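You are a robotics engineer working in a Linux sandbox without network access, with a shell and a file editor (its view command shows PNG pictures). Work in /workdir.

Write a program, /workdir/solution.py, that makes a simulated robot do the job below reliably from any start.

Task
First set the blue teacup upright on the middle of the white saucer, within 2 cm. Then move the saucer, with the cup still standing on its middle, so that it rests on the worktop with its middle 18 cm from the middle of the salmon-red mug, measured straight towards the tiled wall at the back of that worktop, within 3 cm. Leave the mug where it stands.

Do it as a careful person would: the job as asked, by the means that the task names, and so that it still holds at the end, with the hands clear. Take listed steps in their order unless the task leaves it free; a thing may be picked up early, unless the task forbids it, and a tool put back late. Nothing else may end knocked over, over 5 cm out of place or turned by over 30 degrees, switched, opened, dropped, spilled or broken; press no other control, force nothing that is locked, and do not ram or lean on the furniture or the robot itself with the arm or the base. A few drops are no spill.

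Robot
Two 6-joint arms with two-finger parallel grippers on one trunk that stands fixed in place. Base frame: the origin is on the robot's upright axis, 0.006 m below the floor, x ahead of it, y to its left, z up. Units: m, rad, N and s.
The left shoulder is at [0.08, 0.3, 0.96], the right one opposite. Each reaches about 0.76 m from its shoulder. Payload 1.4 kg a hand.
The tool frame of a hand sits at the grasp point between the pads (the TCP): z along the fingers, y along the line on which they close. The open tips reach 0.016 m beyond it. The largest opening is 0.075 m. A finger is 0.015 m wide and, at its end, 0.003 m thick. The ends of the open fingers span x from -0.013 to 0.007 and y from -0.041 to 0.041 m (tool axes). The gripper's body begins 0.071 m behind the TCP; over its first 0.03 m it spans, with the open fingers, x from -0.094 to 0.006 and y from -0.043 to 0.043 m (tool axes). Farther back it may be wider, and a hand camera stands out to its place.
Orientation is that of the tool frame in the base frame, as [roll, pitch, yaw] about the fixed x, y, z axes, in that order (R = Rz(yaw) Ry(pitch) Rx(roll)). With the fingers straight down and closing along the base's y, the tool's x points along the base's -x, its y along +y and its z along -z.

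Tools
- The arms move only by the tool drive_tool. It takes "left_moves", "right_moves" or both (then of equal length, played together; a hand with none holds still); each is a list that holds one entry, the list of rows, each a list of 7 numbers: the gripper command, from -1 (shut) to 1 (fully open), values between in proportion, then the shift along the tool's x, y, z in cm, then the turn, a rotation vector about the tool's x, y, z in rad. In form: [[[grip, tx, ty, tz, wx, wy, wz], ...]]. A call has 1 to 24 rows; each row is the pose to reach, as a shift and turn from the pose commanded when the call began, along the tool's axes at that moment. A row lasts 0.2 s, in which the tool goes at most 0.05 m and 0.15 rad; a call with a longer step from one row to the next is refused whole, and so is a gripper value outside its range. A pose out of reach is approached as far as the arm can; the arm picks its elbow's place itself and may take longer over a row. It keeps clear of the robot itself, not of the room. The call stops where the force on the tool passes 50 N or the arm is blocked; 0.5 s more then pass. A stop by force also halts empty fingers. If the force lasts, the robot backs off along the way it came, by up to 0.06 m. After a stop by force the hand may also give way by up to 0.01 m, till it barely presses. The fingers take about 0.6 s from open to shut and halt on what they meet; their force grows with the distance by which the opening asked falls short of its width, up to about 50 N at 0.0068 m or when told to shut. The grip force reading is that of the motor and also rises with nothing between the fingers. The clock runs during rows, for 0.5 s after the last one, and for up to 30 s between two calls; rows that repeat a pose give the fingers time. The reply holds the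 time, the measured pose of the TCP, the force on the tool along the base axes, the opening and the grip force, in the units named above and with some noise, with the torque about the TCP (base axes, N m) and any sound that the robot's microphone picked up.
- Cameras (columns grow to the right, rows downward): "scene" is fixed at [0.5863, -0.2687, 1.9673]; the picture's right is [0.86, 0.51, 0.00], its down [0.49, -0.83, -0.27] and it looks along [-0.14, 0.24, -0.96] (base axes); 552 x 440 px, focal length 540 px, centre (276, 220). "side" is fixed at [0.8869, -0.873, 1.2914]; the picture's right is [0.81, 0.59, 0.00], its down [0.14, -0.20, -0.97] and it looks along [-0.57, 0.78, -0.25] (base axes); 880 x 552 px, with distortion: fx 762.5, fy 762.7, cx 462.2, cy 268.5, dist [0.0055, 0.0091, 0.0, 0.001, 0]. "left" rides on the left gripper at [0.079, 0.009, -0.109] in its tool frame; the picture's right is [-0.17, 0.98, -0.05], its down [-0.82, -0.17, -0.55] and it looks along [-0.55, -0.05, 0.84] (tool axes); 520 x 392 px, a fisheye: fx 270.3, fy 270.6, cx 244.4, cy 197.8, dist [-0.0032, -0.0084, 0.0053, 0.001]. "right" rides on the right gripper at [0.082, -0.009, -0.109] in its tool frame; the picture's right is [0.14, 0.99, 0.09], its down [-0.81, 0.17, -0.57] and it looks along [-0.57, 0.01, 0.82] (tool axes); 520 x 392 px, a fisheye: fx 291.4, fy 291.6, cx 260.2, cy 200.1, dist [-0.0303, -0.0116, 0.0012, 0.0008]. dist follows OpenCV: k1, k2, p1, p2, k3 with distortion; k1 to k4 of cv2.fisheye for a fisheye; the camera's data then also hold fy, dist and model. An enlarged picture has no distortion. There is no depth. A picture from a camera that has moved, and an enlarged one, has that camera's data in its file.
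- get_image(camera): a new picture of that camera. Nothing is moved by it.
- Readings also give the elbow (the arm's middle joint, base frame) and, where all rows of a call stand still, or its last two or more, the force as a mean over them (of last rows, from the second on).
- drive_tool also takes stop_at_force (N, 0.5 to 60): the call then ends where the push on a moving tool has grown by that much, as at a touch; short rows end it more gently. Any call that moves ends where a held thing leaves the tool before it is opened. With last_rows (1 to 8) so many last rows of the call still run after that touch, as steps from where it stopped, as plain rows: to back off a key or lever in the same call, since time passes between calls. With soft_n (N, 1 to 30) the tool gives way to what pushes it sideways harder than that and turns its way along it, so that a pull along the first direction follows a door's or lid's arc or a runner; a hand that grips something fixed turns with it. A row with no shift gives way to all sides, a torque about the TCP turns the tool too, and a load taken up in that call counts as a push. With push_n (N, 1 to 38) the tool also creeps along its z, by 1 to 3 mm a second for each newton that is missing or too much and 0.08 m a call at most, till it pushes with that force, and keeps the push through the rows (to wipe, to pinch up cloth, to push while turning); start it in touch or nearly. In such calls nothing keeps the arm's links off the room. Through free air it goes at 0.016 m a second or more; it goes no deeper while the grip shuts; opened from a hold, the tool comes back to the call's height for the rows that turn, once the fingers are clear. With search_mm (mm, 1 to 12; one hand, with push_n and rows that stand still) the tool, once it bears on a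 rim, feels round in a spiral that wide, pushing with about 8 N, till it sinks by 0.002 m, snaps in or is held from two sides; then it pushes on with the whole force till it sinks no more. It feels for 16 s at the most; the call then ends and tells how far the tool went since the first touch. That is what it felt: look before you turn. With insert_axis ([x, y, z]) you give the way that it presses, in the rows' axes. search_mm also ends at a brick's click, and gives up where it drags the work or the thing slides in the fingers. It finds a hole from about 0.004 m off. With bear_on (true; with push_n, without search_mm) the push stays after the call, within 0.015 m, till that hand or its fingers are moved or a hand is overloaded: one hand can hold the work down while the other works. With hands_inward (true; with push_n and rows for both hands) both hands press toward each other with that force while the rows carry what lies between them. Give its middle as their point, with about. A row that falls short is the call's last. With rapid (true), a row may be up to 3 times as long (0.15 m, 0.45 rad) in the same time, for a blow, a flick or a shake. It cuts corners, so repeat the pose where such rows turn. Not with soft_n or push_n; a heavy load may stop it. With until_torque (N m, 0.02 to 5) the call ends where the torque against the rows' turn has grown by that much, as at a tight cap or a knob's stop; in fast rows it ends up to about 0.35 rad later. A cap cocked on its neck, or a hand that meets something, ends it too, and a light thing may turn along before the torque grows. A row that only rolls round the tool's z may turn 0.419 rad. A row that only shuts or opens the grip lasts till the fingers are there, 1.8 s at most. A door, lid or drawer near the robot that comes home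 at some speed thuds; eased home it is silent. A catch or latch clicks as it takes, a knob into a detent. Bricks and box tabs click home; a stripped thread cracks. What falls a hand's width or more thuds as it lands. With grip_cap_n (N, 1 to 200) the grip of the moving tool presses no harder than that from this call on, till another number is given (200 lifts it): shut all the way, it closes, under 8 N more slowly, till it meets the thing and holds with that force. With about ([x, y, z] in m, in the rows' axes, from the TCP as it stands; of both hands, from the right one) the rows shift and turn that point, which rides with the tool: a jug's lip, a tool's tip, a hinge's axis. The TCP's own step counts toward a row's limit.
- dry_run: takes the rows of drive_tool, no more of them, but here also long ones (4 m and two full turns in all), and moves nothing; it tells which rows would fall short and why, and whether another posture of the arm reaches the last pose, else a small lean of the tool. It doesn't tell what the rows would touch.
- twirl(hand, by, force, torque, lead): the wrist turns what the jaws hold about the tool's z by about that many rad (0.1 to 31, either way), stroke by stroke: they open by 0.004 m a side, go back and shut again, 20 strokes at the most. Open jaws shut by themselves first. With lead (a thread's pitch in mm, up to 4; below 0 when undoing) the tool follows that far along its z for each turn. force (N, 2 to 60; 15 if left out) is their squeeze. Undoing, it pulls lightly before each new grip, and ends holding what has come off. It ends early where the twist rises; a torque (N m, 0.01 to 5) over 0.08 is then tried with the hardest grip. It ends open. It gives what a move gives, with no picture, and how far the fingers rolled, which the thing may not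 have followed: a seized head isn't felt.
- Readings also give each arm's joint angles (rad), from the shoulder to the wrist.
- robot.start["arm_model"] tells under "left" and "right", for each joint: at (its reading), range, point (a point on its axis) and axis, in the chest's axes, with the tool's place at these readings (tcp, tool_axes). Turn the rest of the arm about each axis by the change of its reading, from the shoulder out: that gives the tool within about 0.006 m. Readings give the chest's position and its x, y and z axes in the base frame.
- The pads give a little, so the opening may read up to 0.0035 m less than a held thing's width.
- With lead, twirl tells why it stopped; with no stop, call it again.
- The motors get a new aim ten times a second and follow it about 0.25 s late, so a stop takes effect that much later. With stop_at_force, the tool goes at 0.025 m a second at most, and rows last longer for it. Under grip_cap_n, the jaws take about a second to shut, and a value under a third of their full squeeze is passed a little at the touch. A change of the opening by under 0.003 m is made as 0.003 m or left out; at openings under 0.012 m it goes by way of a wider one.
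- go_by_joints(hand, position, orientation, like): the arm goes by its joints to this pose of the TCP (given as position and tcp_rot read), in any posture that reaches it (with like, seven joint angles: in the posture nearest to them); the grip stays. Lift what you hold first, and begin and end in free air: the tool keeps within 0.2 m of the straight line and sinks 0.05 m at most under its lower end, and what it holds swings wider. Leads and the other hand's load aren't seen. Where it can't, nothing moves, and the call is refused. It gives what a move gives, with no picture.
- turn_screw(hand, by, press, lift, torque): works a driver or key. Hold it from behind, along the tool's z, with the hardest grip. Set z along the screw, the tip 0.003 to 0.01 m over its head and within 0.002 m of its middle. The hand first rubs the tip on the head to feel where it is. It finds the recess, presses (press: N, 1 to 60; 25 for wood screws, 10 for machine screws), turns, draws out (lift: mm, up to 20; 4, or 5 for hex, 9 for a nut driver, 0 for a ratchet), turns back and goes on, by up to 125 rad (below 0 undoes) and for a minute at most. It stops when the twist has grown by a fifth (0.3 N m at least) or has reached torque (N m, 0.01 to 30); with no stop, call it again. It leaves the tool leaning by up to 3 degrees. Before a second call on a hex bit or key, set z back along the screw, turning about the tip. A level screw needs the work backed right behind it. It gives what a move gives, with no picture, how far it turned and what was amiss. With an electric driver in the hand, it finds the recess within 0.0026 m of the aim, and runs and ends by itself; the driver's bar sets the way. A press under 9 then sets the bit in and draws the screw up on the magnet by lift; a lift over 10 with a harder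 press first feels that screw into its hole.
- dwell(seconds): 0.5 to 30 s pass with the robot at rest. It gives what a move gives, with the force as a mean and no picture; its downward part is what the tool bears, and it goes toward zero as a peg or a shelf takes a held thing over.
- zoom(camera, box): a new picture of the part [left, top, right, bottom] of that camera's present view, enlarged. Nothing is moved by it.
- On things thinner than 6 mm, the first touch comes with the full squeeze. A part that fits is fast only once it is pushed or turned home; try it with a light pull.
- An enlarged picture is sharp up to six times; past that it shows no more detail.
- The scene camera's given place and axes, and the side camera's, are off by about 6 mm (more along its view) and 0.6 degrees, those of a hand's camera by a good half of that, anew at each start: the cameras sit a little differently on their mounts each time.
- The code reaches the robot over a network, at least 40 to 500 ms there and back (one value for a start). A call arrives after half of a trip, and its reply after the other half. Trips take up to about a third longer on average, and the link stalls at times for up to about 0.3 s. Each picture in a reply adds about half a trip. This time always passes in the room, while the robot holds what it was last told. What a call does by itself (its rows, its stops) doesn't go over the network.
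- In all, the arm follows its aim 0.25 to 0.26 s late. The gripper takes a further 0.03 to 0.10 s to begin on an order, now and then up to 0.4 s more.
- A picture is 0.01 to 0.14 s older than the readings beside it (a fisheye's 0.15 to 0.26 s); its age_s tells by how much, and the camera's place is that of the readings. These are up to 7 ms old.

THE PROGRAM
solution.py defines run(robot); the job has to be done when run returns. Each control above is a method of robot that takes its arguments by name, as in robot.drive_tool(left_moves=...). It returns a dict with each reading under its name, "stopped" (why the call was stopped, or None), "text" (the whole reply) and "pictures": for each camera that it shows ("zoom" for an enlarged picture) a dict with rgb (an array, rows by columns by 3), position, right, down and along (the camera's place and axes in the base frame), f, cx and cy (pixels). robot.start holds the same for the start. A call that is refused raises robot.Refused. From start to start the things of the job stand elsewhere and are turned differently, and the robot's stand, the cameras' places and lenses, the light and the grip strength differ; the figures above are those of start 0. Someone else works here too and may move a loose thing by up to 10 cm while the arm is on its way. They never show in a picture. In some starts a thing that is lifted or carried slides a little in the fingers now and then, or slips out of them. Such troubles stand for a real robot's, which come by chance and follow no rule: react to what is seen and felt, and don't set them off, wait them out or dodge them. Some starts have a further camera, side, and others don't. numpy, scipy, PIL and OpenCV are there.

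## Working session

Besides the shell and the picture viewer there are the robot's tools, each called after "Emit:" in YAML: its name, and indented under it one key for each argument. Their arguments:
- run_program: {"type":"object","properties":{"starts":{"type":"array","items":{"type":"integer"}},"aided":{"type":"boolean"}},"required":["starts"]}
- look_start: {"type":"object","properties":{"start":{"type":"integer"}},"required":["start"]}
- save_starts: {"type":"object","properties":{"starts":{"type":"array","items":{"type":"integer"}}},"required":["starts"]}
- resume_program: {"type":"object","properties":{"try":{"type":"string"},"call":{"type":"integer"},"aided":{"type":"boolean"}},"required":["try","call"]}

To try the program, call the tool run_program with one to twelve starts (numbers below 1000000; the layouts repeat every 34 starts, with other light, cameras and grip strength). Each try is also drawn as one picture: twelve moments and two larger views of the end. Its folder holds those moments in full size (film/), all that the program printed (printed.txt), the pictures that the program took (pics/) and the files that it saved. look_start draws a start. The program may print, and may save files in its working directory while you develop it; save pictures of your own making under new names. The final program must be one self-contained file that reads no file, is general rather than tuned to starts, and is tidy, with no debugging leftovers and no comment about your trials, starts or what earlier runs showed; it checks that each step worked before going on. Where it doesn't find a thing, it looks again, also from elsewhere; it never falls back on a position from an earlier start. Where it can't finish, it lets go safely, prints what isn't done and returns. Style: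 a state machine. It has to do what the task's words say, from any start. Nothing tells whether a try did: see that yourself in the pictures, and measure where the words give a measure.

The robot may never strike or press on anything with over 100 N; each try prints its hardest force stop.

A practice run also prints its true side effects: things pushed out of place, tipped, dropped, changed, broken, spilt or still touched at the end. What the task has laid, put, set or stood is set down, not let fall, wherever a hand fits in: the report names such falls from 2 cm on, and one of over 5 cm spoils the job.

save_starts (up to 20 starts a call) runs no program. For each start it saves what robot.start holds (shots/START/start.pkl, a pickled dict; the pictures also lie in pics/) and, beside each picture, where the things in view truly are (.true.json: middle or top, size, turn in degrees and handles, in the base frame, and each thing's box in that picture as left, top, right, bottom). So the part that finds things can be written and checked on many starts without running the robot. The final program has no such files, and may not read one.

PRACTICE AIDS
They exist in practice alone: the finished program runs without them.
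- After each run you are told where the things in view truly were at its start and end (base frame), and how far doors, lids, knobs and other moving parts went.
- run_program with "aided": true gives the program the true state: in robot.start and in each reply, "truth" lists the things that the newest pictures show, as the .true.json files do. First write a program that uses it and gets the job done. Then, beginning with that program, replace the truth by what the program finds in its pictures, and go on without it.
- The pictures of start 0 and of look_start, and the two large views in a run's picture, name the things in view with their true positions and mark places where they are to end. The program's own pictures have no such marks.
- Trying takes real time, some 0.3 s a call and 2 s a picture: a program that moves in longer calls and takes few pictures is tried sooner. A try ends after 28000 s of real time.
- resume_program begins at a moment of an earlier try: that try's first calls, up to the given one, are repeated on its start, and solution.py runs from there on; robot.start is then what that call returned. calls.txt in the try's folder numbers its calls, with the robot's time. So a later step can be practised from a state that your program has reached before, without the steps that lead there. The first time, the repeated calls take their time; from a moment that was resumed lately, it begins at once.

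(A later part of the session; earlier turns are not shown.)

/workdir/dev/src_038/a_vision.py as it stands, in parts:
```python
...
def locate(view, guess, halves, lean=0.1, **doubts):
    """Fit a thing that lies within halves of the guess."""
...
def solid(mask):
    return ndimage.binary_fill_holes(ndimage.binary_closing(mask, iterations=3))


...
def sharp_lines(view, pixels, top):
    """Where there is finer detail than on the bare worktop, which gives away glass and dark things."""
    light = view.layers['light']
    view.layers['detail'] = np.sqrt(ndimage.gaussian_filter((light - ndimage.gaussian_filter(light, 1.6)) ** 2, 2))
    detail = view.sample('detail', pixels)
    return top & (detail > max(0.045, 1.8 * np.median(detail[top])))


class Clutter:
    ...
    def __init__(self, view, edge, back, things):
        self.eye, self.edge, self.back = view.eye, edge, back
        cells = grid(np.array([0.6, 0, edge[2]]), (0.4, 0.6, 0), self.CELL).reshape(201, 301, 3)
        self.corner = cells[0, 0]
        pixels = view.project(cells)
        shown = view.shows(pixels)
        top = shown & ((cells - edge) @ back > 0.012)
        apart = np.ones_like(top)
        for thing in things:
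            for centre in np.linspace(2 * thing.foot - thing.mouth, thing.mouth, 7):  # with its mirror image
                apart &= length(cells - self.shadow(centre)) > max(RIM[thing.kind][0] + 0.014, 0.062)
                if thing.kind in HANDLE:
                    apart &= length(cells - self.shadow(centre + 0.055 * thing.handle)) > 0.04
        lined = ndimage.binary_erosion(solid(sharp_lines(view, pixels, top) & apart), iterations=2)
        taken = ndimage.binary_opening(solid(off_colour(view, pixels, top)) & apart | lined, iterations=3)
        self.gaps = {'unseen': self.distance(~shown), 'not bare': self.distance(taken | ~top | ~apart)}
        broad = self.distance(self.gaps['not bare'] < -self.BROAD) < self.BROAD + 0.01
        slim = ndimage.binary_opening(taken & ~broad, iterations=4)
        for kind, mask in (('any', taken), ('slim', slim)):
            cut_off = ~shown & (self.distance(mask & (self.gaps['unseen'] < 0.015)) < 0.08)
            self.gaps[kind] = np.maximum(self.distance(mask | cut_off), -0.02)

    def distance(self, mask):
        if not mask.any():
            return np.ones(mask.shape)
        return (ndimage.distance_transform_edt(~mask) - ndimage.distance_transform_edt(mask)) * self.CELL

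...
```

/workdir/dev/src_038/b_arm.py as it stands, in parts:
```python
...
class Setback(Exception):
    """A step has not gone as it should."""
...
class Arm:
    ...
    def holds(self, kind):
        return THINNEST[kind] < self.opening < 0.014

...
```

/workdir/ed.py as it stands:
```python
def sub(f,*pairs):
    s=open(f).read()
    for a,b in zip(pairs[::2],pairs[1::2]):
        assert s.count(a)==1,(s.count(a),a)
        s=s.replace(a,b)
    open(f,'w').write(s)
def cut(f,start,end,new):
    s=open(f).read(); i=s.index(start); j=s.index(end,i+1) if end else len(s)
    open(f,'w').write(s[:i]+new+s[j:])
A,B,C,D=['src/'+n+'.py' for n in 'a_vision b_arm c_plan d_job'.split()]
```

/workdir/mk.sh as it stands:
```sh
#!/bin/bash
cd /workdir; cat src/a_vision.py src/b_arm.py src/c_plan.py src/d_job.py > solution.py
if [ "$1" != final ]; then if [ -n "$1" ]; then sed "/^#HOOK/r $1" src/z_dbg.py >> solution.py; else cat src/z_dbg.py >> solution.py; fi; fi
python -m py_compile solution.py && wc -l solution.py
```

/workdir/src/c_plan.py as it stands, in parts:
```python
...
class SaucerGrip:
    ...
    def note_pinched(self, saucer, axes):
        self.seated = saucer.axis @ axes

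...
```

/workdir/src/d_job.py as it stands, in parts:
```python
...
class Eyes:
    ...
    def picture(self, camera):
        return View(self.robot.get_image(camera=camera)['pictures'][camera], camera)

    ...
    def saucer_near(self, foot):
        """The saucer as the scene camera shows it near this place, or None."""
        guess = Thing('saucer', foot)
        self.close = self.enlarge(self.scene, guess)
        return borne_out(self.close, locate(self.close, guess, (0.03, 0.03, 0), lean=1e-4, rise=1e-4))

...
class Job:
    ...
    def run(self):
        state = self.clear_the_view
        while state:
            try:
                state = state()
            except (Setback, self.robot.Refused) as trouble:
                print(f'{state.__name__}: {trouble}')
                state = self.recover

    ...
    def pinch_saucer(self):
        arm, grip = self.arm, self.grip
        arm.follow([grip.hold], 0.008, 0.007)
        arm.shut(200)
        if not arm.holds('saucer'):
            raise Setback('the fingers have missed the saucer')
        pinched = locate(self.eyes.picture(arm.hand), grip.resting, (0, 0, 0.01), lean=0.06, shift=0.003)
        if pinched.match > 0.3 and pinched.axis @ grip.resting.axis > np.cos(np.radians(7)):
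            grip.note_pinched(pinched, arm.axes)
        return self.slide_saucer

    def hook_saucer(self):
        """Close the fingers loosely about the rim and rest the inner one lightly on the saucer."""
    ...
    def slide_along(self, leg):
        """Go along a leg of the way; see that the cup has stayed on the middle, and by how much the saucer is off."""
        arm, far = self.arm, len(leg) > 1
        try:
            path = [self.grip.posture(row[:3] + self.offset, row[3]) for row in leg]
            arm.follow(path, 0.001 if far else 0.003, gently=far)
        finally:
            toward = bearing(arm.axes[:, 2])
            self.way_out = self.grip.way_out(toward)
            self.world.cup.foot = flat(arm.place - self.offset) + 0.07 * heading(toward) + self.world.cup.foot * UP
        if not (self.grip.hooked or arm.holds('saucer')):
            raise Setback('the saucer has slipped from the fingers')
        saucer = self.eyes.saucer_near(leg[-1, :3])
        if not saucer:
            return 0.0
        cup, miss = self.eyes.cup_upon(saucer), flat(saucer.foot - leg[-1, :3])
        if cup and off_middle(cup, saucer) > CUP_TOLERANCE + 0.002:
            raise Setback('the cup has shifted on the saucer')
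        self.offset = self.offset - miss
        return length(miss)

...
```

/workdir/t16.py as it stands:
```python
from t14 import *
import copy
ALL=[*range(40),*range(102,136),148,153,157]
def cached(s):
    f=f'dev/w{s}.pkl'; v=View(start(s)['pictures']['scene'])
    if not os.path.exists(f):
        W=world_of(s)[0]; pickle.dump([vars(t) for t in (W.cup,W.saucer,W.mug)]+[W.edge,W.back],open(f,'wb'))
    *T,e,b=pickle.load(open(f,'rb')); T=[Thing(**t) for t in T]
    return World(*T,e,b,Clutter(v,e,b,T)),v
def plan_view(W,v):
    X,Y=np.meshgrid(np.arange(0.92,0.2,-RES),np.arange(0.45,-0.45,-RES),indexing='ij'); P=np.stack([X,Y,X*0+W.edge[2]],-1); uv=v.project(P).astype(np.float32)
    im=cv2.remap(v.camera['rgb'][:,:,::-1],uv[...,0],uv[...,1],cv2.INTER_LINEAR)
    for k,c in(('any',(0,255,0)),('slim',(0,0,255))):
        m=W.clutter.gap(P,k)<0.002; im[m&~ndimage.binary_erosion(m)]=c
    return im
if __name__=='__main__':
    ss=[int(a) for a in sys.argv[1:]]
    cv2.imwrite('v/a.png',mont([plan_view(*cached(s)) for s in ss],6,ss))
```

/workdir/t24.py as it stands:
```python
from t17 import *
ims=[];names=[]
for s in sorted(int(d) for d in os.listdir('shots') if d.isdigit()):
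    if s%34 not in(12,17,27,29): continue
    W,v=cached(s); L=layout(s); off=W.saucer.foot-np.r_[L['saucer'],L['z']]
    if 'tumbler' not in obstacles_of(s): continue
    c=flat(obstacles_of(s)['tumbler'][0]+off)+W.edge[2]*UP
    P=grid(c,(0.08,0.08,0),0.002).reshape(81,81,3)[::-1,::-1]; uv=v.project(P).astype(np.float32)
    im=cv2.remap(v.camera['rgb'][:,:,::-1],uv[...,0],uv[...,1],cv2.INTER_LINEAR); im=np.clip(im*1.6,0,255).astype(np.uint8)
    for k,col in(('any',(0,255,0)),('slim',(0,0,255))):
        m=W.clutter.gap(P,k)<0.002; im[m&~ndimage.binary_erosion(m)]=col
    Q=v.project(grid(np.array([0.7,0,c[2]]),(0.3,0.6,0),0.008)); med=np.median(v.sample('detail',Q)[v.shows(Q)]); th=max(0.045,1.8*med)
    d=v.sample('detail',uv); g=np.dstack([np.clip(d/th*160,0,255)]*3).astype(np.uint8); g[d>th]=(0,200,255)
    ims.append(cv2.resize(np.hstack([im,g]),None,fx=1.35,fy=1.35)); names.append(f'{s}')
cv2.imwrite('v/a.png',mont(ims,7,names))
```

```bash
cd /workdir && cp -r src dev/src_041pre && python - <<'E'
from ed import *
sub(A,"""        lined = ndimage.binary_erosion(solid(sharp_lines(view, pixels, top) & apart), iterations=2)
""","""        lined = ndimage.binary_fill_holes(self.distance(sharp_lines(view, pixels, top) & apart) < 0.013)
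        lined = self.distance(lined) < -0.021
""")
E
./mk.sh final; time OMP_NUM_THREADS=1 python t23.py; OMP_NUM_THREADS=1 python t24.py; sed -n 1,60p t17.py
```

```text
1195 solution.py
[ 0.231 -0.3    1.039] [(array([-0.631,  0.024,  1.345,  1.529,  0.008, -0.625]), [-0.632, 0.024, 0.0, 1.585, 1.529, 1.578, -0.627]), (array([-0.006,  0.085,  1.287,  1.531, -0.006,  0.004]), [0.005, 0.086, 0.0, 1.527, 1.531, 1.576, -0.005])]
18(18) squash bottle 510/3; 19(19) potato masher 513/183; 29(29) beer bottle 30/30; 32(32) beer bottle 38/-7; 32(32) beer bottle cap 26/-20; 34(0) squash bottle 558/4; 38(4) box grater 654/-10; 39(5) spice jar 102/38; 51(17) box grater 106/-12; 80(12) lid 125/39; 80(12) spice jar 127/41; 103(1) olive oil bottle 86/-1; 108(6) beer bottle 115/-9; 108(6) beer bottle cap 87/-20; 115(13) olive oil bottle 193/7; 115(13) lid 179/-11; 121(19) potato masher 161/15; 123(21) kitchen roll 59/-5; 132(30) squash bottle 461/-2; 153(17) tumbler 35/32; 157(21) kitchen roll 403/-4; 157(21) bag of flour 91/-8; 165(29) beer bottle 26/26; 182(12) lid 488/396; 182(12) spice jar 490/398; 187(17) box grater 35/-1; 199(29) olive oil bottle 42/2; 199(29) lid 28/-12; 221(17) box grater 137/-7
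166 things; area [0.016 0.091] glass layouts [12, 17, 27, 29]
grown: []
[ 0.231 -0.3    1.039] [(array([-0.631,  0.024,  1.345,  1.529,  0.008, -0.625]), [-0.632, 0.024, 0.0, 1.585, 1.529, 1.578, -0.627]), (array([-0.006,  0.085,  1.287,  1.531, -0.006,  0.004]), [0.005, 0.086, 0.0, 1.527, 1.531, 1.576, -0.005])]
from t16 import *
from multiprocessing import Pool
def true_gap(s,hand,qs,off):
    place,axes,elbow,wrist=forward(hand,qs)
    C=np.concatenate([place[:,None]+HAND_BALLS[:,:3]@axes.transpose(0,2,1),elbow[:,None]+ARM_SHARES[:,None]*(wrist-elbow)[:,None]],1)-off; R=np.r_[HAND_BALLS[:,3],ARM_RADIUS+0*ARM_SHARES]
    return min([((np.maximum(length(flat(C-c))-r,C[...,2]-top)-R).min(),n) for n,(c,r,top) in OB.items()],default=(1,''))
def mug_gap(W,hand,qs):
    place,axes,elbow,wrist=forward(hand,qs)
    C=np.concatenate([place[:,None]+HAND_BALLS[:,:3]@axes.transpose(0,2,1),elbow[:,None]+ARM_SHARES[:,None]*(wrist-elbow)[:,None]],1); R=np.r_[HAND_BALLS[:,3],ARM_RADIUS+0*ARM_SHARES]
    return (gap_to(W.mug,C)-R).min()
def case(a):
    global OB
    s,k=a; rng=np.random.default_rng(s*10+k); W,v=cached(s); L=layout(s); OB=obstacles(s) if s<34 else obstacles_of(s)
    off=W.saucer.foot-np.r_[L['saucer'],L['z']]
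    if k:
        for _ in range(200):
            p=W.cup.foot+rng.uniform(0.06,0.095)*heading(rng.uniform(-np.pi,np.pi))
            if length(p-W.saucer.foot)>0.14 and length(p-W.mug.foot)>0.13 and W.clutter.gap(p[None])[0]>0.06 and length(flat(p-SHOULDER['right']))<0.81: W.cup.foot=p; break
        else: return None
    G=[]; CR=[]; o=f'{s}.{k} '
    try:
        hand,side,toward=choose_cup_grip(W); c,q,toward,lean=plan_pinch(W,hand,side,W.cup,[toward],slack=0.036)
        hover=shifted(hand,q,0.07*out_of_cup(W.cup,forward(hand,q)[1])+0.01*UP)
        q2=plan_set_down(W,hand,pinched_cup(side),cup_on(W.saucer))[1]
        def add(tag,qs): G.append((*true_gap(s,hand,qs,off),tag)); CR.append((s,k,tag,W.crowding(hand,qs,[W.mug]).max(),G[-1][0],mug_gap(W,hand,qs))); G.append((CR[-1][-1],'mug',tag))
        tr=lambda tag,q:add(tag,subdivide(hand,np.r_[[FOLDED],plan_transit(W,hand,q)],0.02))
        tr('toCup',hover); add('pinch',q[None]); add('carry',at_height(hand,np.linspace(q,q2,9),pinched_cup(side),W.edge[2]+0.035))
        o+=f'{hand[0]}{side}'; turn_=forward(hand,q2)[1]@forward(hand,q)[1].T
        W.cup=replace(W.cup,foot=W.saucer.foot,handle=heading(bearing(W.cup.handle)+bearing(forward(hand,q2)[1][:,0])-bearing(forward(hand,q)[1][:,0])))
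        tr('fromCup',shifted(hand,q2,0.04*UP))
        for n in range(6):
            hand,side,lean,way=plan_slide(W); g=SaucerGrip(hand,side,lean); feet,tw=way[:,:3],way[:,3]
            pl,ax=rim_pinch(W.saucer,tw,lean,side); qs=inverse(hand,pl+feet-feet[0],ax)
            o+=f' | {hand[0]}{side}{("W%d"%round(np.degrees(lean)))*int(g.hooked)} {np.degrees(tw[0]):.0f}>{np.degrees(tw[-1]):.0f}'+'H'*int(handle_in_the_way(W.cup,tw[0]))
            tr('toS',shifted(hand,qs[0],0.06*UP+1.15*g.before_rim(tw[0]))); add('slide',qs); add('pre',shifted(hand,qs[0],g.before_rim(tw[0]))[None])
            G.append((*min([((length(flat(feet-off-c))-r-0.0745).min(),n) for n,(c,r,top) in OB.items()],default=(1,'')),'saucer'))
            W.saucer=replace(W.saucer,foot=feet[-1]);W.cup=replace(W.cup,foot=W.saucer.foot,handle=heading(bearing(W.cup.handle)+tw[-1]-tw[0]))
            tr('fromS',shifted(hand,qs[-1],g.way_out(tw[-1])[1]))
            if length(flat(feet[-1]-W.goal))<0.021: break
    except Setback as e: o+=' '+str(e); G.append((-1,'none',''))
    return min(G)[0],o+' '+' '.join(f'{t}:{n.split()[-1]}{g*1000:.0f}' for g,n,t in G if g<0.012),CR
def obstacles_of(s):
    # the same layout seen in other starts, brought into this start's frame
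    out={}; L=layout(s)
    for k in ALL:
        if k%34!=s%34: continue
        K=layout(k); R=turn((L['ang']-K['ang'])*UP)
        for n,t in truth(k).items():
            if n in('teacup','saucer','mug') or 'centre' not in t: continue
            c=R@(np.array(t['centre'])-np.r_[K['saucer'],K['z']])+np.r_[L['saucer'],L['z']]
            if c[2]>0.9 and c[0]<1 and abs(c[1])<0.7 and max(t['size'][:2])<0.3 and 'towel' not in n: out[n]=(c,np.mean(t['size'][:2])/2,c[2]+t['size'][2]/2)
    return out
obstacles=obstacles_of
if __name__=='__main__':
    ss=[int(a) for a in sys.argv[1:]] or ALL
    with Pool(2) as p: R=[r for r in p.map(case,[(s,k) for s in ss for k in range(3)],3) if r]
    pickle.dump(sum([r[2] for r in R],[]),open('dev/cr.pkl','wb')); R=[r[:2] for r in R]
    for g,o in R:
        if g<0.012 or o.count('|')>1 or 'W' in o: print(o)
    print(len(R),'cases; touching',sum(g<0 for g,o in R),'under 12 mm',sum(g<0.012 for g,o in R))
real	0m9.300s
user	0m16.738s
sys	0m0.585s
```

View /workdir/v/a.png

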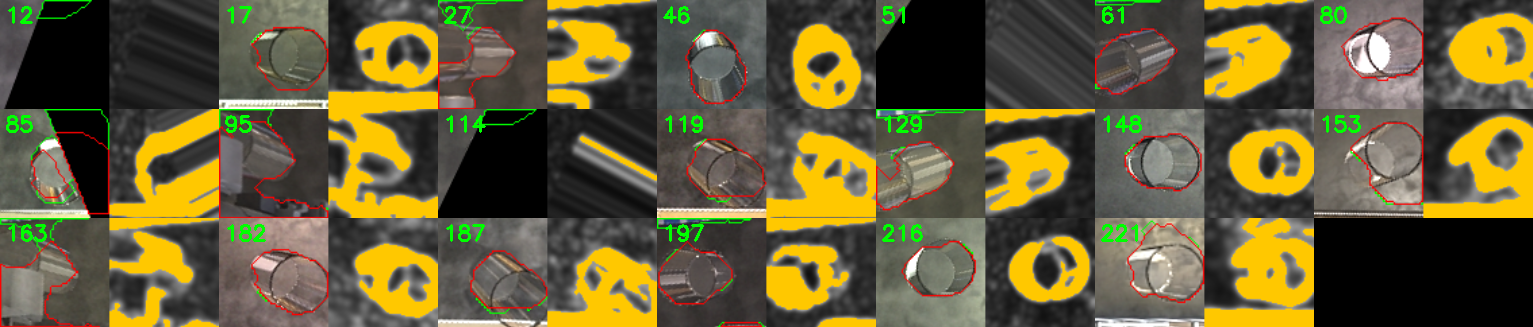

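```bash
cd /workdir && sed -n 1,40p t16.py; time OMP_NUM_THREADS=1 python t17.py | tail -30
```

```text
from t14 import *
import copy
ALL=[*range(40),*range(102,136),148,153,157]
def cached(s):
    f=f'dev/w{s}.pkl'; v=View(start(s)['pictures']['scene'])
    if not os.path.exists(f):
        W=world_of(s)[0]; pickle.dump([vars(t) for t in (W.cup,W.saucer,W.mug)]+[W.edge,W.back],open(f,'wb'))
    *T,e,b=pickle.load(open(f,'rb')); T=[Thing(**t) for t in T]
    return World(*T,e,b,Clutter(v,e,b,T)),v
def plan_view(W,v):
    X,Y=np.meshgrid(np.arange(0.92,0.2,-RES),np.arange(0.45,-0.45,-RES),indexing='ij'); P=np.stack([X,Y,X*0+W.edge[2]],-1); uv=v.project(P).astype(np.float32)
    im=cv2.remap(v.camera['rgb'][:,:,::-1],uv[...,0],uv[...,1],cv2.INTER_LINEAR)
    for k,c in(('any',(0,255,0)),('slim',(0,0,255))):
        m=W.clutter.gap(P,k)<0.002; im[m&~ndimage.binary_erosion(m)]=c
    return im
if __name__=='__main__':
    ss=[int(a) for a in sys.argv[1:]]
    cv2.imwrite('v/a.png',mont([plan_view(*cached(s)) for s in ss],6,ss))
[ 0.231 -0.3    1.039] [(array([-0.631,  0.024,  1.345,  1.529,  0.008, -0.625]), [-0.632, 0.024, 0.0, 1.585, 1.529, 1.578, -0.627]), (array([-0.006,  0.085,  1.287,  1.531, -0.006,  0.004]), [0.005, 0.086, 0.0, 1.527, 1.531, 1.576, -0.005])]
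1.0 r1 | r-1 70>70 slide:trivet9
1.1 r1 | r-1 70>70 slide:trivet9
1.2 r1 | r-1 70>70 pinch:mug10 carry:mug7 slide:trivet9
21.0 r1 | l-1 -30>-10 | r-1 -10>30 | l1W40 -50>-20 | l1W22 -30>-10 toCup:bottle9 pinch:bottle-0 carry:bottle0 slide:bottle5 slide:bottle8 slide:mug7 fromS:mug2
21.1 r1 | l-1 -30>20 | l1W40 -50>-20 | l1W22 -30>-10 toCup:bottle11 slide:bottle11 slide:bottle3 slide:mug7 fromS:mug2
21.2 r1 | r1 -30>70 | l1W40 -40>-20 | l1W22 -30>-10 toCup:bottle4 carry:bottle-3 slide:bottle5 slide:mug7 fromS:mug2
32.2 r1 | r1 -30>60 slide:mug11
35.0 r-1 | r-1 30>60 slide:trivet8
35.1 r-1 | l1 -30>-20 | r-1 -10>60 
35.2 r1 | r-1 50>60 slide:trivet8
123.0 r-1 | r-1 -10>60 | l1W40 -40>-20 | l1W22 -20>-10 slide:mug8 fromS:mug3
123.1 r-1 | l-1 -20>-40 | l-1 -40>-40 | r-1 40>60 | l1W40 -30>-20 | l1W22 -20>-10 carry:bottle9 slide:bottle9 slide:mug8 fromS:mug3
123.2 r-1 | r-1 -10>60 | l1W40 -40>-20 | l1W22 -20>-10 pinch:bottle10 carry:bottle7 slide:mug8 fromS:mug3
134.0 r1 | r1 0>50 slide:mug9
134.1 r1 | r1 0>50 slide:mug9
134.2 r-1 | r1 0>50 toCup:mug10 slide:mug9
157.0 r-1 | l1 -10>-20 | r-1 -10>60 | l1W40 -40>-20 | l1W22 -20>-10 fromS:trivet10 slide:mug8 fromS:mug3
157.1 r1 | l-1 -40>-40 | r-1 40>60 | l1W40 -40>-20 | l1W22 -20>-10 carry:bottle-2 fromS:trivet10 slide:mug8 fromS:mug3
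157.2 r-1 | l-1 -40>-40 | r-1 60>60 | l1W40 -40>-20 | l1W22 -20>-10 carry:bottle8 fromS:trivet10 slide:mug8 fromS:mug3
231 cases; touching 3 under 12 mm 18
real	3m51.108s
user	7m6.024s
sys	0m20.107s
```

```bash
cd /workdir && python - <<'E'
from ed import *
sub(D,"""        if not arm.holds('saucer'):
            raise Setback('the fingers have missed the saucer')
        pinched = locate(self.eyes.picture(arm.hand), grip.resting, (0, 0, 0.01), lean=0.06, shift=0.003)
        if pinched.match > 0.3 and pinched.axis @ grip.resting.axis > np.cos(np.radians(7)):
            grip.note_pinched(pinched, arm.axes)
""","""        pinched = locate(self.eyes.picture(arm.hand), grip.resting, (0, 0, 0.01), lean=0.06, shift=0.003)
        if pinched.match > 0.3 and pinched.axis @ grip.resting.axis > np.cos(np.radians(7)):
            grip.note_pinched(pinched, arm.axes)
        elif not arm.holds('saucer'):
            raise Setback('the saucer is neither seen nor felt between the fingers')
""",
"""        if not (self.grip.hooked or arm.holds('saucer')):
            raise Setback('the saucer has slipped from the fingers')
        saucer = self.eyes.saucer_near(leg[-1, :3])
        if not saucer:
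            return 0.0
""","""        saucer = self.eyes.saucer_near(leg[-1, :3])
        if not (saucer or self.grip.hooked or arm.holds('saucer')):
            raise Setback('the saucer has slipped from the fingers')
        if not saucer:
            return 0.0
""",
"""            except (Setback, self.robot.Refused) as trouble:""","""            except (Setback, self.robot.Refused, np.linalg.LinAlgError) as trouble:""")
E
./mk.sh; cat src/z_dbg.py; cat chk.py
```

```text
1252 solution.py


# ======== development wrapper: logging only
import builtins, traceback, time
np.set_printoptions(precision=3, suppress=True, linewidth=200)
_log = open('log.txt', 'w')
def log(*a): builtins.print(*a, file=_log, flush=True)
def print(*a):
    log('!!', *a)
mm = lambda v: np.round(np.asarray(v) * 1000).astype(int)
TR = {}
def _body(t):
    y = np.radians(t['yaw']); o = 0.013 if t['name'] == 'teacup' else (t['size'][0] - t['size'][1]) / 2 * (t['name'] == 'mug')
    return np.array(t['centre']) - o * heading(y)
def _tr():
    return ' '.join(f"{n[0].upper()}{mm(_body(TR[n]))}y{TR[n]['yaw']:.0f}t{TR[n]['tilt']}" for n in ('teacup', 'saucer') if n in TR)
class _Robot:
    def __init__(s, r): s.r = r; s.start = r.start; s.Refused = r.Refused; s.n = 0; s.clock = 0
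    def __getattr__(s, k):
        def call(**kw):
            s.n += 1
            rep = getattr(s.r, k)(**kw)
            s.clock = rep.get('clock', s.clock)
            for t in rep.get('truth') or []: TR[t['name']] = t
            extra = [l for l in rep['text'].split('\n') if k == 'drive_tool' and not l.startswith(('left_', 'right_', 'chest', 'clock')) and 'allow a turn' not in l]
            if extra: log('     TEXT', str(extra)[:200])
            return rep
        return call
def _wrap(owner, name, after):
    f = owner[name] if isinstance(owner, dict) else getattr(owner, name)
    def g(*a, **k):
        r = f(*a, **k); after(r, *a, **k); return r
    g.__name__ = name
    owner.__setitem__(name, g) if isinstance(owner, dict) else setattr(owner, name, g)
_wrap(Arm, 'follow', lambda r, s, path, *a, **k: log(f'  {s.robot.n} go {mm(s.place)} err{mm(s.place - forward(s.hand, np.array(path[-1]))[0])} b{np.degrees(np.arccos(-s.axes[2, 2])):.0f} e{s.posture[2]:.2f} L{s.load:.1f} o{s.opening}', _tr()))
_wrap(Arm, 'shut', lambda r, s, f: log(f'  {s.robot.n} shut{f} {mm(s.place)} o{s.opening}', _tr()))
import sys
def _fitlog(r, *a, **k):
    if sys._getframe(2).f_code.co_name != 'locate': log(f'  {_R.n} fit {r.kind} {mm(r.foot)} ax{np.degrees(np.arcsin(r.axis[:2])).round(0)} s{r.scale:.3f} m{r.match:.2f}')
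_wrap(globals(), 'fit', _fitlog); _wrap(globals(), 'locate', _fitlog)
_wrap(globals(), 'search', lambda r, v, g, h: log(f'  {_R.n} search {g[0].kind}', [(round(float(a), 2), mm(b.foot[:2]).tolist()) for a, b in r[:3]]))
def _state(name):
    f = getattr(Job, name)
    def g(s):
        log(f'== {name} call {_R.n} t={_R.clock}', (s.arm.hand, s.side, round(float(np.degrees(s.toward))), round(float(np.degrees(s.grip.lean))) if name[0]=='s' else 0) if s.arm and name in ('pinch_cup','straddle_rim') else ''); return f(s)
    g.__name__ = name; setattr(Job, name, g)
for _n in 'survey reach_for_cup pinch_cup carry_cup place_cup reach_for_saucer straddle_rim pinch_saucer hook_saucer slide_saucer let_go withdraw put_cup_aside'.split(): _state(_n)
#HOOK
def run(robot):
    global _R
    _R = _Robot(robot)
    if 'scene' not in (robot.start.get('pictures') or {}): _R.start = dict(robot.start, pictures={c: robot.get_image(camera=c)['pictures'][c] for c in ('scene', 'left', 'right')})
    try: Job(_R).run()
    except Exception: print('CRASH'); log(traceback.format_exc())
    if TR:
        c, s, m = (_body(TR[n]) for n in ('teacup', 'saucer', 'mug'))
        print(f"END cup {mm((c - s)[:2])} t{TR['teacup']['tilt']} saucer {mm((s - m - 0.18 * heading(np.radians(TR['mug']['yaw'] - 90)))[:2])} t={_R.clock}")
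import sys,numpy as np
# lines: start cupx cupy cupyaw saucerx saucery mugx mugy mugyaw (mm, degrees; from "truly, at the end")
h=lambda d:np.array([np.cos(np.radians(d)),np.sin(np.radians(d))]); n=np.linalg.norm
for l in sys.stdin:
    s,cx,cy,ca,sx,sy,mx,my,ma=map(int,l.split()); S=np.array([sx,sy]); C=np.array([cx,cy]); M=np.array([mx,my])
    print(s,f'cup {n(C-13*h(ca)-S):.0f} (box {n(C-S):.0f}) saucer {n(M-20*h(ma)+180*h(ma-90)-S):.0f} (box {n(M+180*h(ma-90)-S):.0f})')
```

Emit:
run_program:
  starts: [228,229,230,231,232,233,234,235,236,237]

```text
start 228: the program ran to its end; ended at 114 s after 72 calls; force stops 0; side effects: none; picture: runs/043_start228/film.png
truly, at the start (base frame, m): teacup middle [0.656, -0.071, 0.948], turned -104.0 degrees; saucer middle [0.51, -0.073, 0.927], turned -86.0 degrees; deep worktop top [0.876, -0.077, 0.917], turned -93.0 degrees; mug middle [0.496, 0.193, 0.964], turned 87.0 degrees; top drawer unit drawer middle [0.539, -0.39, 0.786], slid to 0.0 (shut 0.0, open 0.475); juice glass middle [0.624, -0.581, 0.959], turned -41.0 degrees; teaspoon middle [0.64, -0.469, 0.924], turned -48.0 degrees
truly, at the end (base frame, m): teacup middle [0.686, 0.157, 0.955], turned -27.0 degrees; saucer middle [0.674, 0.163, 0.927], turned -57.0 degrees; deep worktop top [0.876, -0.077, 0.917], turned -93.0 degrees; mug middle [0.496, 0.193, 0.964], turned 87.0 degrees; top drawer unit drawer middle [0.539, -0.39, 0.786], slid to 0.0 (shut 0.0, open 0.475)
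truly, parts that move: top drawer unit drawer slides from 0 (shut) to 475 (open) mm: 0 at the start, 0 to 0 on the way, 0 at the end; second drawer unit drawer slides from 0 (shut) to 475 (open) mm: 0 at the start, 0 to 0 on the way, 0 at the end; right crockery cupboard door turns from 0 (shut) to 108 (open) degrees: 0 at the start, 0 to 0 on the way, 0 at the end

start 229: the program ran to its end; ended at 129 s after 71 calls; force stops 0; side effects: none; picture: runs/043_start229/film.png
truly, at the start (base frame, m): teacup middle [0.666, -0.081, 0.945], turned -93.0 degrees; saucer middle [0.525, -0.107, 0.924], turned 6.0 degrees; deep worktop top [0.852, -0.051, 0.914], turned -87.0 degrees; coffee jar lid middle [0.455, 0.369, 1.022], turned -27.0 degrees; coffee jar middle [0.455, 0.369, 0.973], turned -27.0 degrees; mug middle [0.43, 0.175, 0.959], turned 93.0 degrees; top drawer unit drawer middle [0.555, -0.402, 0.783], slid to 0.0 (shut 0.0, open 0.475); teaspoon middle [0.65, -0.487, 0.921], turned -43.0 degrees
truly, at the end (base frame, m): teacup middle [0.63, 0.166, 0.951], turned -30.0 degrees; saucer middle [0.612, 0.166, 0.924], turned 35.0 degrees; deep worktop top [0.852, -0.051, 0.914], turned -87.0 degrees; coffee jar lid middle [0.455, 0.369, 1.022], turned -27.0 degrees; coffee jar middle [0.455, 0.369, 0.973], turned -27.0 degrees; mug middle [0.43, 0.175, 0.959], turned 93.0 degrees; top drawer unit drawer middle [0.555, -0.402, 0.783], slid to 0.0 (shut 0.0, open 0.475)
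truly, parts that move: top drawer unit drawer slides from 0 (shut) to 475 (open) mm: 0 at the start, 0 to 0 on the way, 0 at the end; second drawer unit drawer slides from 0 (shut) to 475 (open) mm: 0 at the start, 0 to 0 on the way, 0 at the end

start 230: the program ran to its end; ended at 111 s after 67 calls; force stops 0; side effects: none; picture: runs/043_start230/film.png
truly, at the start (base frame, m): teacup middle [0.676, -0.037, 0.945], turned -98.0 degrees; saucer middle [0.529, 0.037, 0.924], turned -84.0 degrees; deep worktop top [0.851, 0.046, 0.914], turned -94.0 degrees; mug middle [0.523, 0.214, 0.961], turned 86.0 degrees; lid middle [0.598, 0.341, 1.008], turned -92.0 degrees; spice jar middle [0.598, 0.341, 0.964], turned -92.0 degrees; teaspoon middle [0.599, -0.349, 0.921], turned 23.0 degrees; juice glass middle [0.641, -0.528, 0.955], turned -121.0 degrees; top drawer unit drawer middle [0.511, -0.263, 0.783], slid to 0.0 (shut 0.0, open 0.475); oven temperature dial middle [0.491, -0.726, 0.817], turned to 0.0 degrees (shut 0.0, open 270.0)
truly, at the end (base frame, m): teacup middle [0.706, 0.171, 0.951], turned -58.0 degrees; saucer middle [0.701, 0.185, 0.924], turned -64.0 degrees; deep worktop top [0.851, 0.046, 0.914], turned -94.0 degrees; mug middle [0.523, 0.214, 0.961], turned 86.0 degrees; lid middle [0.598, 0.341, 1.008], turned -92.0 degrees; top drawer unit drawer middle [0.511, -0.263, 0.783], slid to 0.0 (shut 0.0, open 0.475); spice jar middle [0.598, 0.341, 0.964], turned -92.0 degrees; trivet middle [0.595, -0.19, 0.923], turned -86.0 degrees; teaspoon middle [0.599, -0.349, 0.921], turned 23.0 degrees
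truly, parts that move: top drawer unit drawer slides from 0 (shut) to 475 (open) mm: 0 at the start, 0 to 0 on the way, 0 at the end; oven temperature dial turns from 0 (shut) to 270 (open) degrees: 0 at the start, 0 to 0 on the way, 0 at the end; second drawer unit drawer slides from 0 (shut) to 475 (open) mm: 0 at the start, 0 to 0 on the way, 0 at the end

start 231: the program ran to its end; ended at 113 s after 63 calls; force stops 0; side effects: none; picture: runs/043_start231/film.png
truly, at the start (base frame, m): teacup middle [0.669, -0.04, 0.946], turned -102.0 degrees; saucer middle [0.483, -0.086, 0.925], turned 98.0 degrees; deep worktop top [0.836, -0.039, 0.915], turned -90.0 degrees; mug middle [0.441, 0.24, 0.961], turned 90.0 degrees; tumbler middle [0.497, 0.435, 0.961], turned -61.0 degrees; top drawer unit drawer middle [0.518, -0.372, 0.784], slid to 0.0 (shut 0.0, open 0.475); juice glass middle [0.642, -0.613, 0.956], turned -120.0 degrees; teaspoon middle [0.651, -0.465, 0.922], turned -14.0 degrees
truly, at the end (base frame, m): teacup middle [0.63, 0.216, 0.952], turned -31.0 degrees; saucer middle [0.619, 0.221, 0.925], turned 127.0 degrees; deep worktop top [0.836, -0.039, 0.915], turned -90.0 degrees; mug middle [0.441, 0.24, 0.961], turned 90.0 degrees; tumbler middle [0.497, 0.435, 0.961], turned -61.0 degrees; top drawer unit drawer middle [0.518, -0.372, 0.784], slid to 0.0 (shut 0.0, open 0.475); trivet middle [0.647, -0.273, 0.924], turned -142.0 degrees
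truly, parts that move: top drawer unit drawer slides from 0 (shut) to 475 (open) mm: 0 at the start, 0 to 0 on the way, 0 at the end; second drawer unit drawer slides from 0 (shut) to 475 (open) mm: 0 at the start, 0 to 0 on the way, 0 at the end

start 232: the program ran to its end; ended at 90 s after 56 calls; force stops 0; side effects: none; picture: runs/043_start232/film.png
truly, at the start (base frame, m): teacup middle [0.724, -0.143, 0.932], turned -82.0 degrees; saucer middle [0.564, -0.096, 0.911], turned -105.0 degrees; deep worktop top [0.857, -0.117, 0.901], turned -95.0 degrees; beer bottle middle [0.528, 0.252, 1.041], turned -144.0 degrees; lid middle [0.445, -0.339, 0.995], turned -152.0 degrees; spice jar middle [0.445, -0.339, 0.951], turned -152.0 degrees; beer bottle cap middle [0.528, 0.252, 1.176], turned -144.0 degrees; mug middle [0.482, 0.086, 0.945], turned 85.0 degrees; top drawer unit drawer middle [0.512, -0.422, 0.77], slid to 0.0 (shut 0.0, open 0.475); teaspoon middle [0.606, -0.508, 0.908], turned -33.0 degrees; trivet middle [0.621, -0.321, 0.91], turned -124.0 degrees
truly, at the end (base frame, m): teacup middle [0.665, 0.048, 0.938], turned -32.0 degrees; saucer middle [0.659, 0.058, 0.911], turned -76.0 degrees; deep worktop top [0.857, -0.117, 0.901], turned -95.0 degrees; lid middle [0.445, -0.339, 0.995], turned -152.0 degrees; spice jar middle [0.445, -0.339, 0.951], turned -152.0 degrees; beer bottle middle [0.528, 0.252, 1.041], turned -144.0 degrees; beer bottle cap middle [0.528, 0.252, 1.176], turned -144.0 degrees; mug middle [0.482, 0.086, 0.945], turned 85.0 degrees; top drawer unit drawer middle [0.512, -0.422, 0.77], slid to 0.0 (shut 0.0, open 0.475); trivet middle [0.621, -0.321, 0.91], turned -124.0 degrees
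truly, parts that move: top drawer unit drawer slides from 0 (shut) to 475 (open) mm: 0 at the start, 0 to 0 on the way, 0 at the end; second drawer unit drawer slides from 0 (shut) to 475 (open) mm: 0 at the start, 0 to 0 on the way, 0 at the end

start 233: the program ran to its end; ended at 111 s after 59 calls; force stops 0; side effects: none; picture: runs/043_start233/film.png
truly, at the start (base frame, m): teacup middle [0.74, 0.056, 0.948], turned -85.0 degrees; saucer middle [0.491, -0.045, 0.927], turned -8.0 degrees; deep worktop top [0.888, 0.061, 0.917], turned -96.0 degrees; beer bottle middle [0.502, 0.325, 1.057], turned -92.0 degrees; mug middle [0.487, 0.185, 0.961], turned 84.0 degrees; beer bottle cap middle [0.502, 0.325, 1.193], turned -92.0 degrees; olive oil bottle middle [0.507, -0.262, 1.061], turned 173.0 degrees; lid middle [0.507, -0.262, 1.199], turned 173.0 degrees; juice glass middle [0.614, -0.412, 0.958], turned -124.0 degrees; oven temperature dial middle [0.5, -0.697, 0.82], turned to 0.0 degrees (shut 0.0, open 270.0); top drawer unit drawer middle [0.536, -0.235, 0.786], slid to 0.0 (shut 0.0, open 0.475); teaspoon middle [0.639, -0.321, 0.924], turned -46.0 degrees
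truly, at the end (base frame, m): teacup middle [0.668, 0.138, 0.954], turned -57.0 degrees; saucer middle [0.666, 0.148, 0.927], turned 40.0 degrees; deep worktop top [0.888, 0.061, 0.917], turned -96.0 degrees; beer bottle middle [0.502, 0.325, 1.057], turned -92.0 degrees; olive oil bottle middle [0.507, -0.262, 1.061], turned 173.0 degrees; mug middle [0.487, 0.185, 0.961], turned 84.0 degrees; beer bottle cap middle [0.502, 0.325, 1.193], turned -92.0 degrees; lid middle [0.507, -0.262, 1.199], turned 173.0 degrees; top drawer unit drawer middle [0.536, -0.235, 0.786], slid to 0.0 (shut 0.0, open 0.475); juice glass middle [0.614, -0.412, 0.958], turned -124.0 degrees; teaspoon middle [0.639, -0.321, 0.924], turned -46.0 degrees
truly, parts that move: oven temperature dial turns from 0 (shut) to 270 (open) degrees: 0 at the start, 0 to 0 on the way, 0 at the end; top drawer unit drawer slides from 0 (shut) to 475 (open) mm: 0 at the start, 0 to 0 on the way, 0 at the end; second drawer unit drawer slides from 0 (shut) to 475 (open) mm: 0 at the start, 0 to 0 on the way, 0 at the end

start 234: the program ran to its end; ended at 126 s after 75 calls; force stops 0; side effects: none; picture: runs/043_start234/film.png
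truly, at the start (base frame, m): teacup middle [0.732, -0.069, 0.94], turned -95.0 degrees; saucer middle [0.579, -0.055, 0.919], turned -61.0 degrees; deep worktop top [0.87, -0.011, 0.909], turned -85.0 degrees; squash bottle middle [0.466, 0.371, 1.023], turned -69.0 degrees; squash bottle cap middle [0.466, 0.371, 1.132], turned -69.0 degrees; top drawer unit drawer middle [0.582, -0.37, 0.778], slid to 0.0 (shut 0.0, open 0.475); mug middle [0.454, 0.219, 0.957], turned 95.0 degrees; trivet middle [0.645, -0.29, 0.918], turned -69.0 degrees; second drawer unit drawer middle [0.582, -0.37, 0.634], slid to 0.0 (shut 0.0, open 0.475); teaspoon middle [0.662, -0.483, 0.916], turned 49.0 degrees
truly, at the end (base frame, m): teacup middle [0.638, 0.208, 0.946], turned -44.0 degrees; saucer middle [0.634, 0.218, 0.919], turned -21.0 degrees; deep worktop top [0.87, -0.011, 0.909], turned -85.0 degrees; squash bottle middle [0.466, 0.371, 1.023], turned -69.0 degrees; mug middle [0.454, 0.219, 0.957], turned 95.0 degrees; squash bottle cap middle [0.466, 0.371, 1.132], turned -69.0 degrees; trivet middle [0.645, -0.29, 0.918], turned -69.0 degrees; top drawer unit drawer middle [0.582, -0.37, 0.778], slid to 0.0 (shut 0.0, open 0.475)
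truly, parts that move: top drawer unit drawer slides from 0 (shut) to 475 (open) mm: 0 at the start, 0 to 0 on the way, 0 at the end; second drawer unit drawer slides from 0 (shut) to 475 (open) mm: 0 at the start, 0 to 0 on the way, 0 at the end

start 235: the program ran to its end; ended at 116 s after 70 calls; force stops 0; side effects: none; picture: runs/043_start235/film.png
truly, at the start (base frame, m): teacup middle [0.663, -0.143, 0.933], turned -99.0 degrees; saucer middle [0.511, -0.13, 0.912], turned 13.0 degrees; deep worktop top [0.859, -0.142, 0.902], turned -93.0 degrees; olive oil bottle middle [0.433, -0.342, 1.046], turned -126.0 degrees; mug middle [0.498, 0.182, 0.953], turned 87.0 degrees; lid middle [0.433, -0.342, 1.183], turned -126.0 degrees; top drawer unit drawer middle [0.525, -0.458, 0.771], slid to 0.0 (shut 0.0, open 0.475); teaspoon middle [0.618, -0.51, 0.909], turned 12.0 degrees; trivet middle [0.649, -0.349, 0.911], turned -139.0 degrees
truly, at the end (base frame, m): teacup middle [0.691, 0.135, 0.939], turned 0.0 degrees; saucer middle [0.678, 0.134, 0.912], turned 52.0 degrees; deep worktop top [0.859, -0.142, 0.902], turned -93.0 degrees; olive oil bottle middle [0.433, -0.342, 1.046], turned -126.0 degrees; lid middle [0.433, -0.342, 1.183], turned -126.0 degrees; mug middle [0.498, 0.182, 0.953], turned 87.0 degrees; top drawer unit drawer middle [0.525, -0.458, 0.771], slid to 0.0 (shut 0.0, open 0.475); trivet middle [0.649, -0.349, 0.911], turned -139.0 degrees
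truly, parts that move: top drawer unit drawer slides from 0 (shut) to 475 (open) mm: 0 at the start, 0 to 0 on the way, 0 at the end; second drawer unit drawer slides from 0 (shut) to 475 (open) mm: 0 at the start, 0 to 0 on the way, 0 at the end

start 236: the program ran to its end; ended at 114 s after 69 calls; force stops 0; side effects: none; picture: runs/043_start236/film.png
truly, at the start (base frame, m): teacup middle [0.73, -0.011, 0.934], turned -92.0 degrees; saucer middle [0.516, -0.157, 0.913], turned 164.0 degrees; deep worktop top [0.898, -0.051, 0.904], turned -92.0 degrees; squash bottle middle [0.484, -0.425, 1.017], turned -105.0 degrees; beer bottle middle [0.581, 0.268, 1.043], turned 82.0 degrees; top drawer unit drawer middle [0.567, -0.37, 0.772], slid to 0.0 (shut 0.0, open 0.475); mug middle [0.483, 0.052, 0.953], turned 88.0 degrees; squash bottle cap middle [0.484, -0.425, 1.127], turned -105.0 degrees; trivet middle [0.659, -0.305, 0.912], turned -140.0 degrees; second drawer unit drawer middle [0.567, -0.37, 0.629], slid to 0.0 (shut 0.0, open 0.475); beer bottle cap middle [0.581, 0.268, 1.179], turned 82.0 degrees; left crockery cupboard door middle [0.401, 0.433, 0.504], turned to 0.0 degrees (shut 0.0, open 108.0); side plate middle [0.528, 0.297, 0.536], turned -101.0 degrees; right crockery cupboard door middle [0.388, 0.105, 0.504], turned to 0.0 degrees (shut 0.0, open 108.0)
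truly, at the end (base frame, m): teacup middle [0.671, 0.025, 0.941], turned -18.0 degrees; saucer middle [0.662, 0.029, 0.913], turned -147.0 degrees; deep worktop top [0.898, -0.051, 0.904], turned -92.0 degrees; squash bottle middle [0.484, -0.425, 1.017], turned -105.0 degrees; squash bottle cap middle [0.484, -0.425, 1.127], turned -105.0 degrees; beer bottle middle [0.581, 0.268, 1.043], turned 82.0 degrees; mug middle [0.483, 0.052, 0.953], turned 88.0 degrees; beer bottle cap middle [0.581, 0.268, 1.179], turned 82.0 degrees; top drawer unit drawer middle [0.567, -0.37, 0.772], slid to 0.0 (shut 0.0, open 0.475); trivet middle [0.659, -0.305, 0.912], turned -140.0 degrees
truly, parts that move: top drawer unit drawer slides from 0 (shut) to 475 (open) mm: 0 at the start, 0 to 0 on the way, 0 at the end; second drawer unit drawer slides from 0 (shut) to 475 (open) mm: 0 at the start, 0 to 0 on the way, 0 at the end; left crockery cupboard door turns from 0 (shut) to 108 (open) degrees: 0 at the start, 0 to 0 on the way, 0 at the end; right crockery cupboard door turns from 0 (shut) to 108 (open) degrees: 0 at the start, 0 to 0 on the way, 0 at the end

start 237: the program ran to its end; ended at 96 s after 61 calls; force stops 0; side effects: none; picture: runs/043_start237/film.png
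truly, at the start (base frame, m): teacup middle [0.744, -0.037, 0.948], turned -76.0 degrees; saucer middle [0.585, -0.03, 0.927], turned -71.0 degrees; deep worktop top [0.862, 0.052, 0.917], turned -88.0 degrees; mug middle [0.484, 0.134, 0.964], turned 92.0 degrees; teaspoon middle [0.612, -0.397, 0.924], turned 2.0 degrees; top drawer unit drawer middle [0.554, -0.289, 0.786], slid to 0.0 (shut 0.0, open 0.475)
truly, at the end (base frame, m): teacup middle [0.673, 0.111, 0.955], turned -12.0 degrees; saucer middle [0.66, 0.12, 0.927], turned -32.0 degrees; deep worktop top [0.862, 0.052, 0.917], turned -88.0 degrees; mug middle [0.484, 0.134, 0.964], turned 92.0 degrees; top drawer unit drawer middle [0.554, -0.289, 0.786], slid to 0.0 (shut 0.0, open 0.475); teaspoon middle [0.612, -0.397, 0.924], turned 2.0 degrees
truly, parts that move: top drawer unit drawer slides from 0 (shut) to 475 (open) mm: 0 at the start, 0 to 0 on the way, 0 at the end; second drawer unit drawer slides from 0 (shut) to 475 (open) mm: 0 at the start, 0 to 0 on the way, 0 at the end
```

```bash
cd /workdir && python chk.py <<'E'
228 686 157 -27 674 163 496 193 87
229 630 166 -30 612 166 430 175 93
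230 706 171 -58 701 185 523 214 86
231 630 216 -31 619 221 441 240 90
232 665 48 -32 659 58 482 86 85
233 668 138 -57 666 148 487 185 84
234 638 208 -44 634 218 454 219 95
235 691 135 0 678 134 498 182 87
236 671 25 -18 662 29 483 52 88
237 673 111 -12 660 120 484 134 92
E
grep -H '!!\|TEXT' runs/043_*/log.txt | cut -c1-200; cp -r src dev/src_043
```

```text
228 cup 0 (box 13) saucer 1 (box 21)
229 cup 9 (box 18) saucer 2 (box 19)
230 cup 4 (box 15) saucer 4 (box 17)
231 cup 2 (box 12) saucer 2 (box 19)
232 cup 6 (box 12) saucer 8 (box 13)
233 cup 5 (box 10) saucer 3 (box 18)
234 cup 5 (box 11) saucer 3 (box 17)
235 cup 1 (box 13) saucer 19 (box 39)
236 cup 3 (box 10) saucer 3 (box 17)
237 cup 6 (box 16) saucer 5 (box 21)
runs/043_start228/log.txt:!! pinch_cup: the cup is not where it was
runs/043_start228/log.txt:!! Done: the cup stands on the saucer, and the saucer behind the mug.
runs/043_start229/log.txt:!! pinch_cup: the cup is not where it was
runs/043_start229/log.txt:!! Done: the cup stands on the saucer, and the saucer behind the mug.
runs/043_start230/log.txt:!! pinch_cup: the cup has been moved
runs/043_start230/log.txt:!! Done: the cup stands on the saucer, and the saucer behind the mug.
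runs/043_start231/log.txt:!! Done: the cup stands on the saucer, and the saucer behind the mug.
runs/043_start232/log.txt:!! Done: the cup stands on the saucer, and the saucer behind the mug.
runs/043_start233/log.txt:!! Done: the cup stands on the saucer, and the saucer behind the mug.
runs/043_start234/log.txt:!! pinch_cup: the cup has been moved
runs/043_start234/log.txt:!! Done: the cup stands on the saucer, and the saucer behind the mug.
runs/043_start235/log.txt:!! pinch_cup: the cup is not where it was
runs/043_start235/log.txt:!! Done: the cup stands on the saucer, and the saucer behind the mug.
runs/043_start236/log.txt:!! pinch_cup: the cup has been moved
runs/043_start236/log.txt:!! Done: the cup stands on the saucer, and the saucer behind the mug.
runs/043_start237/log.txt:!! Done: the cup stands on the saucer, and the saucer behind the mug.
```

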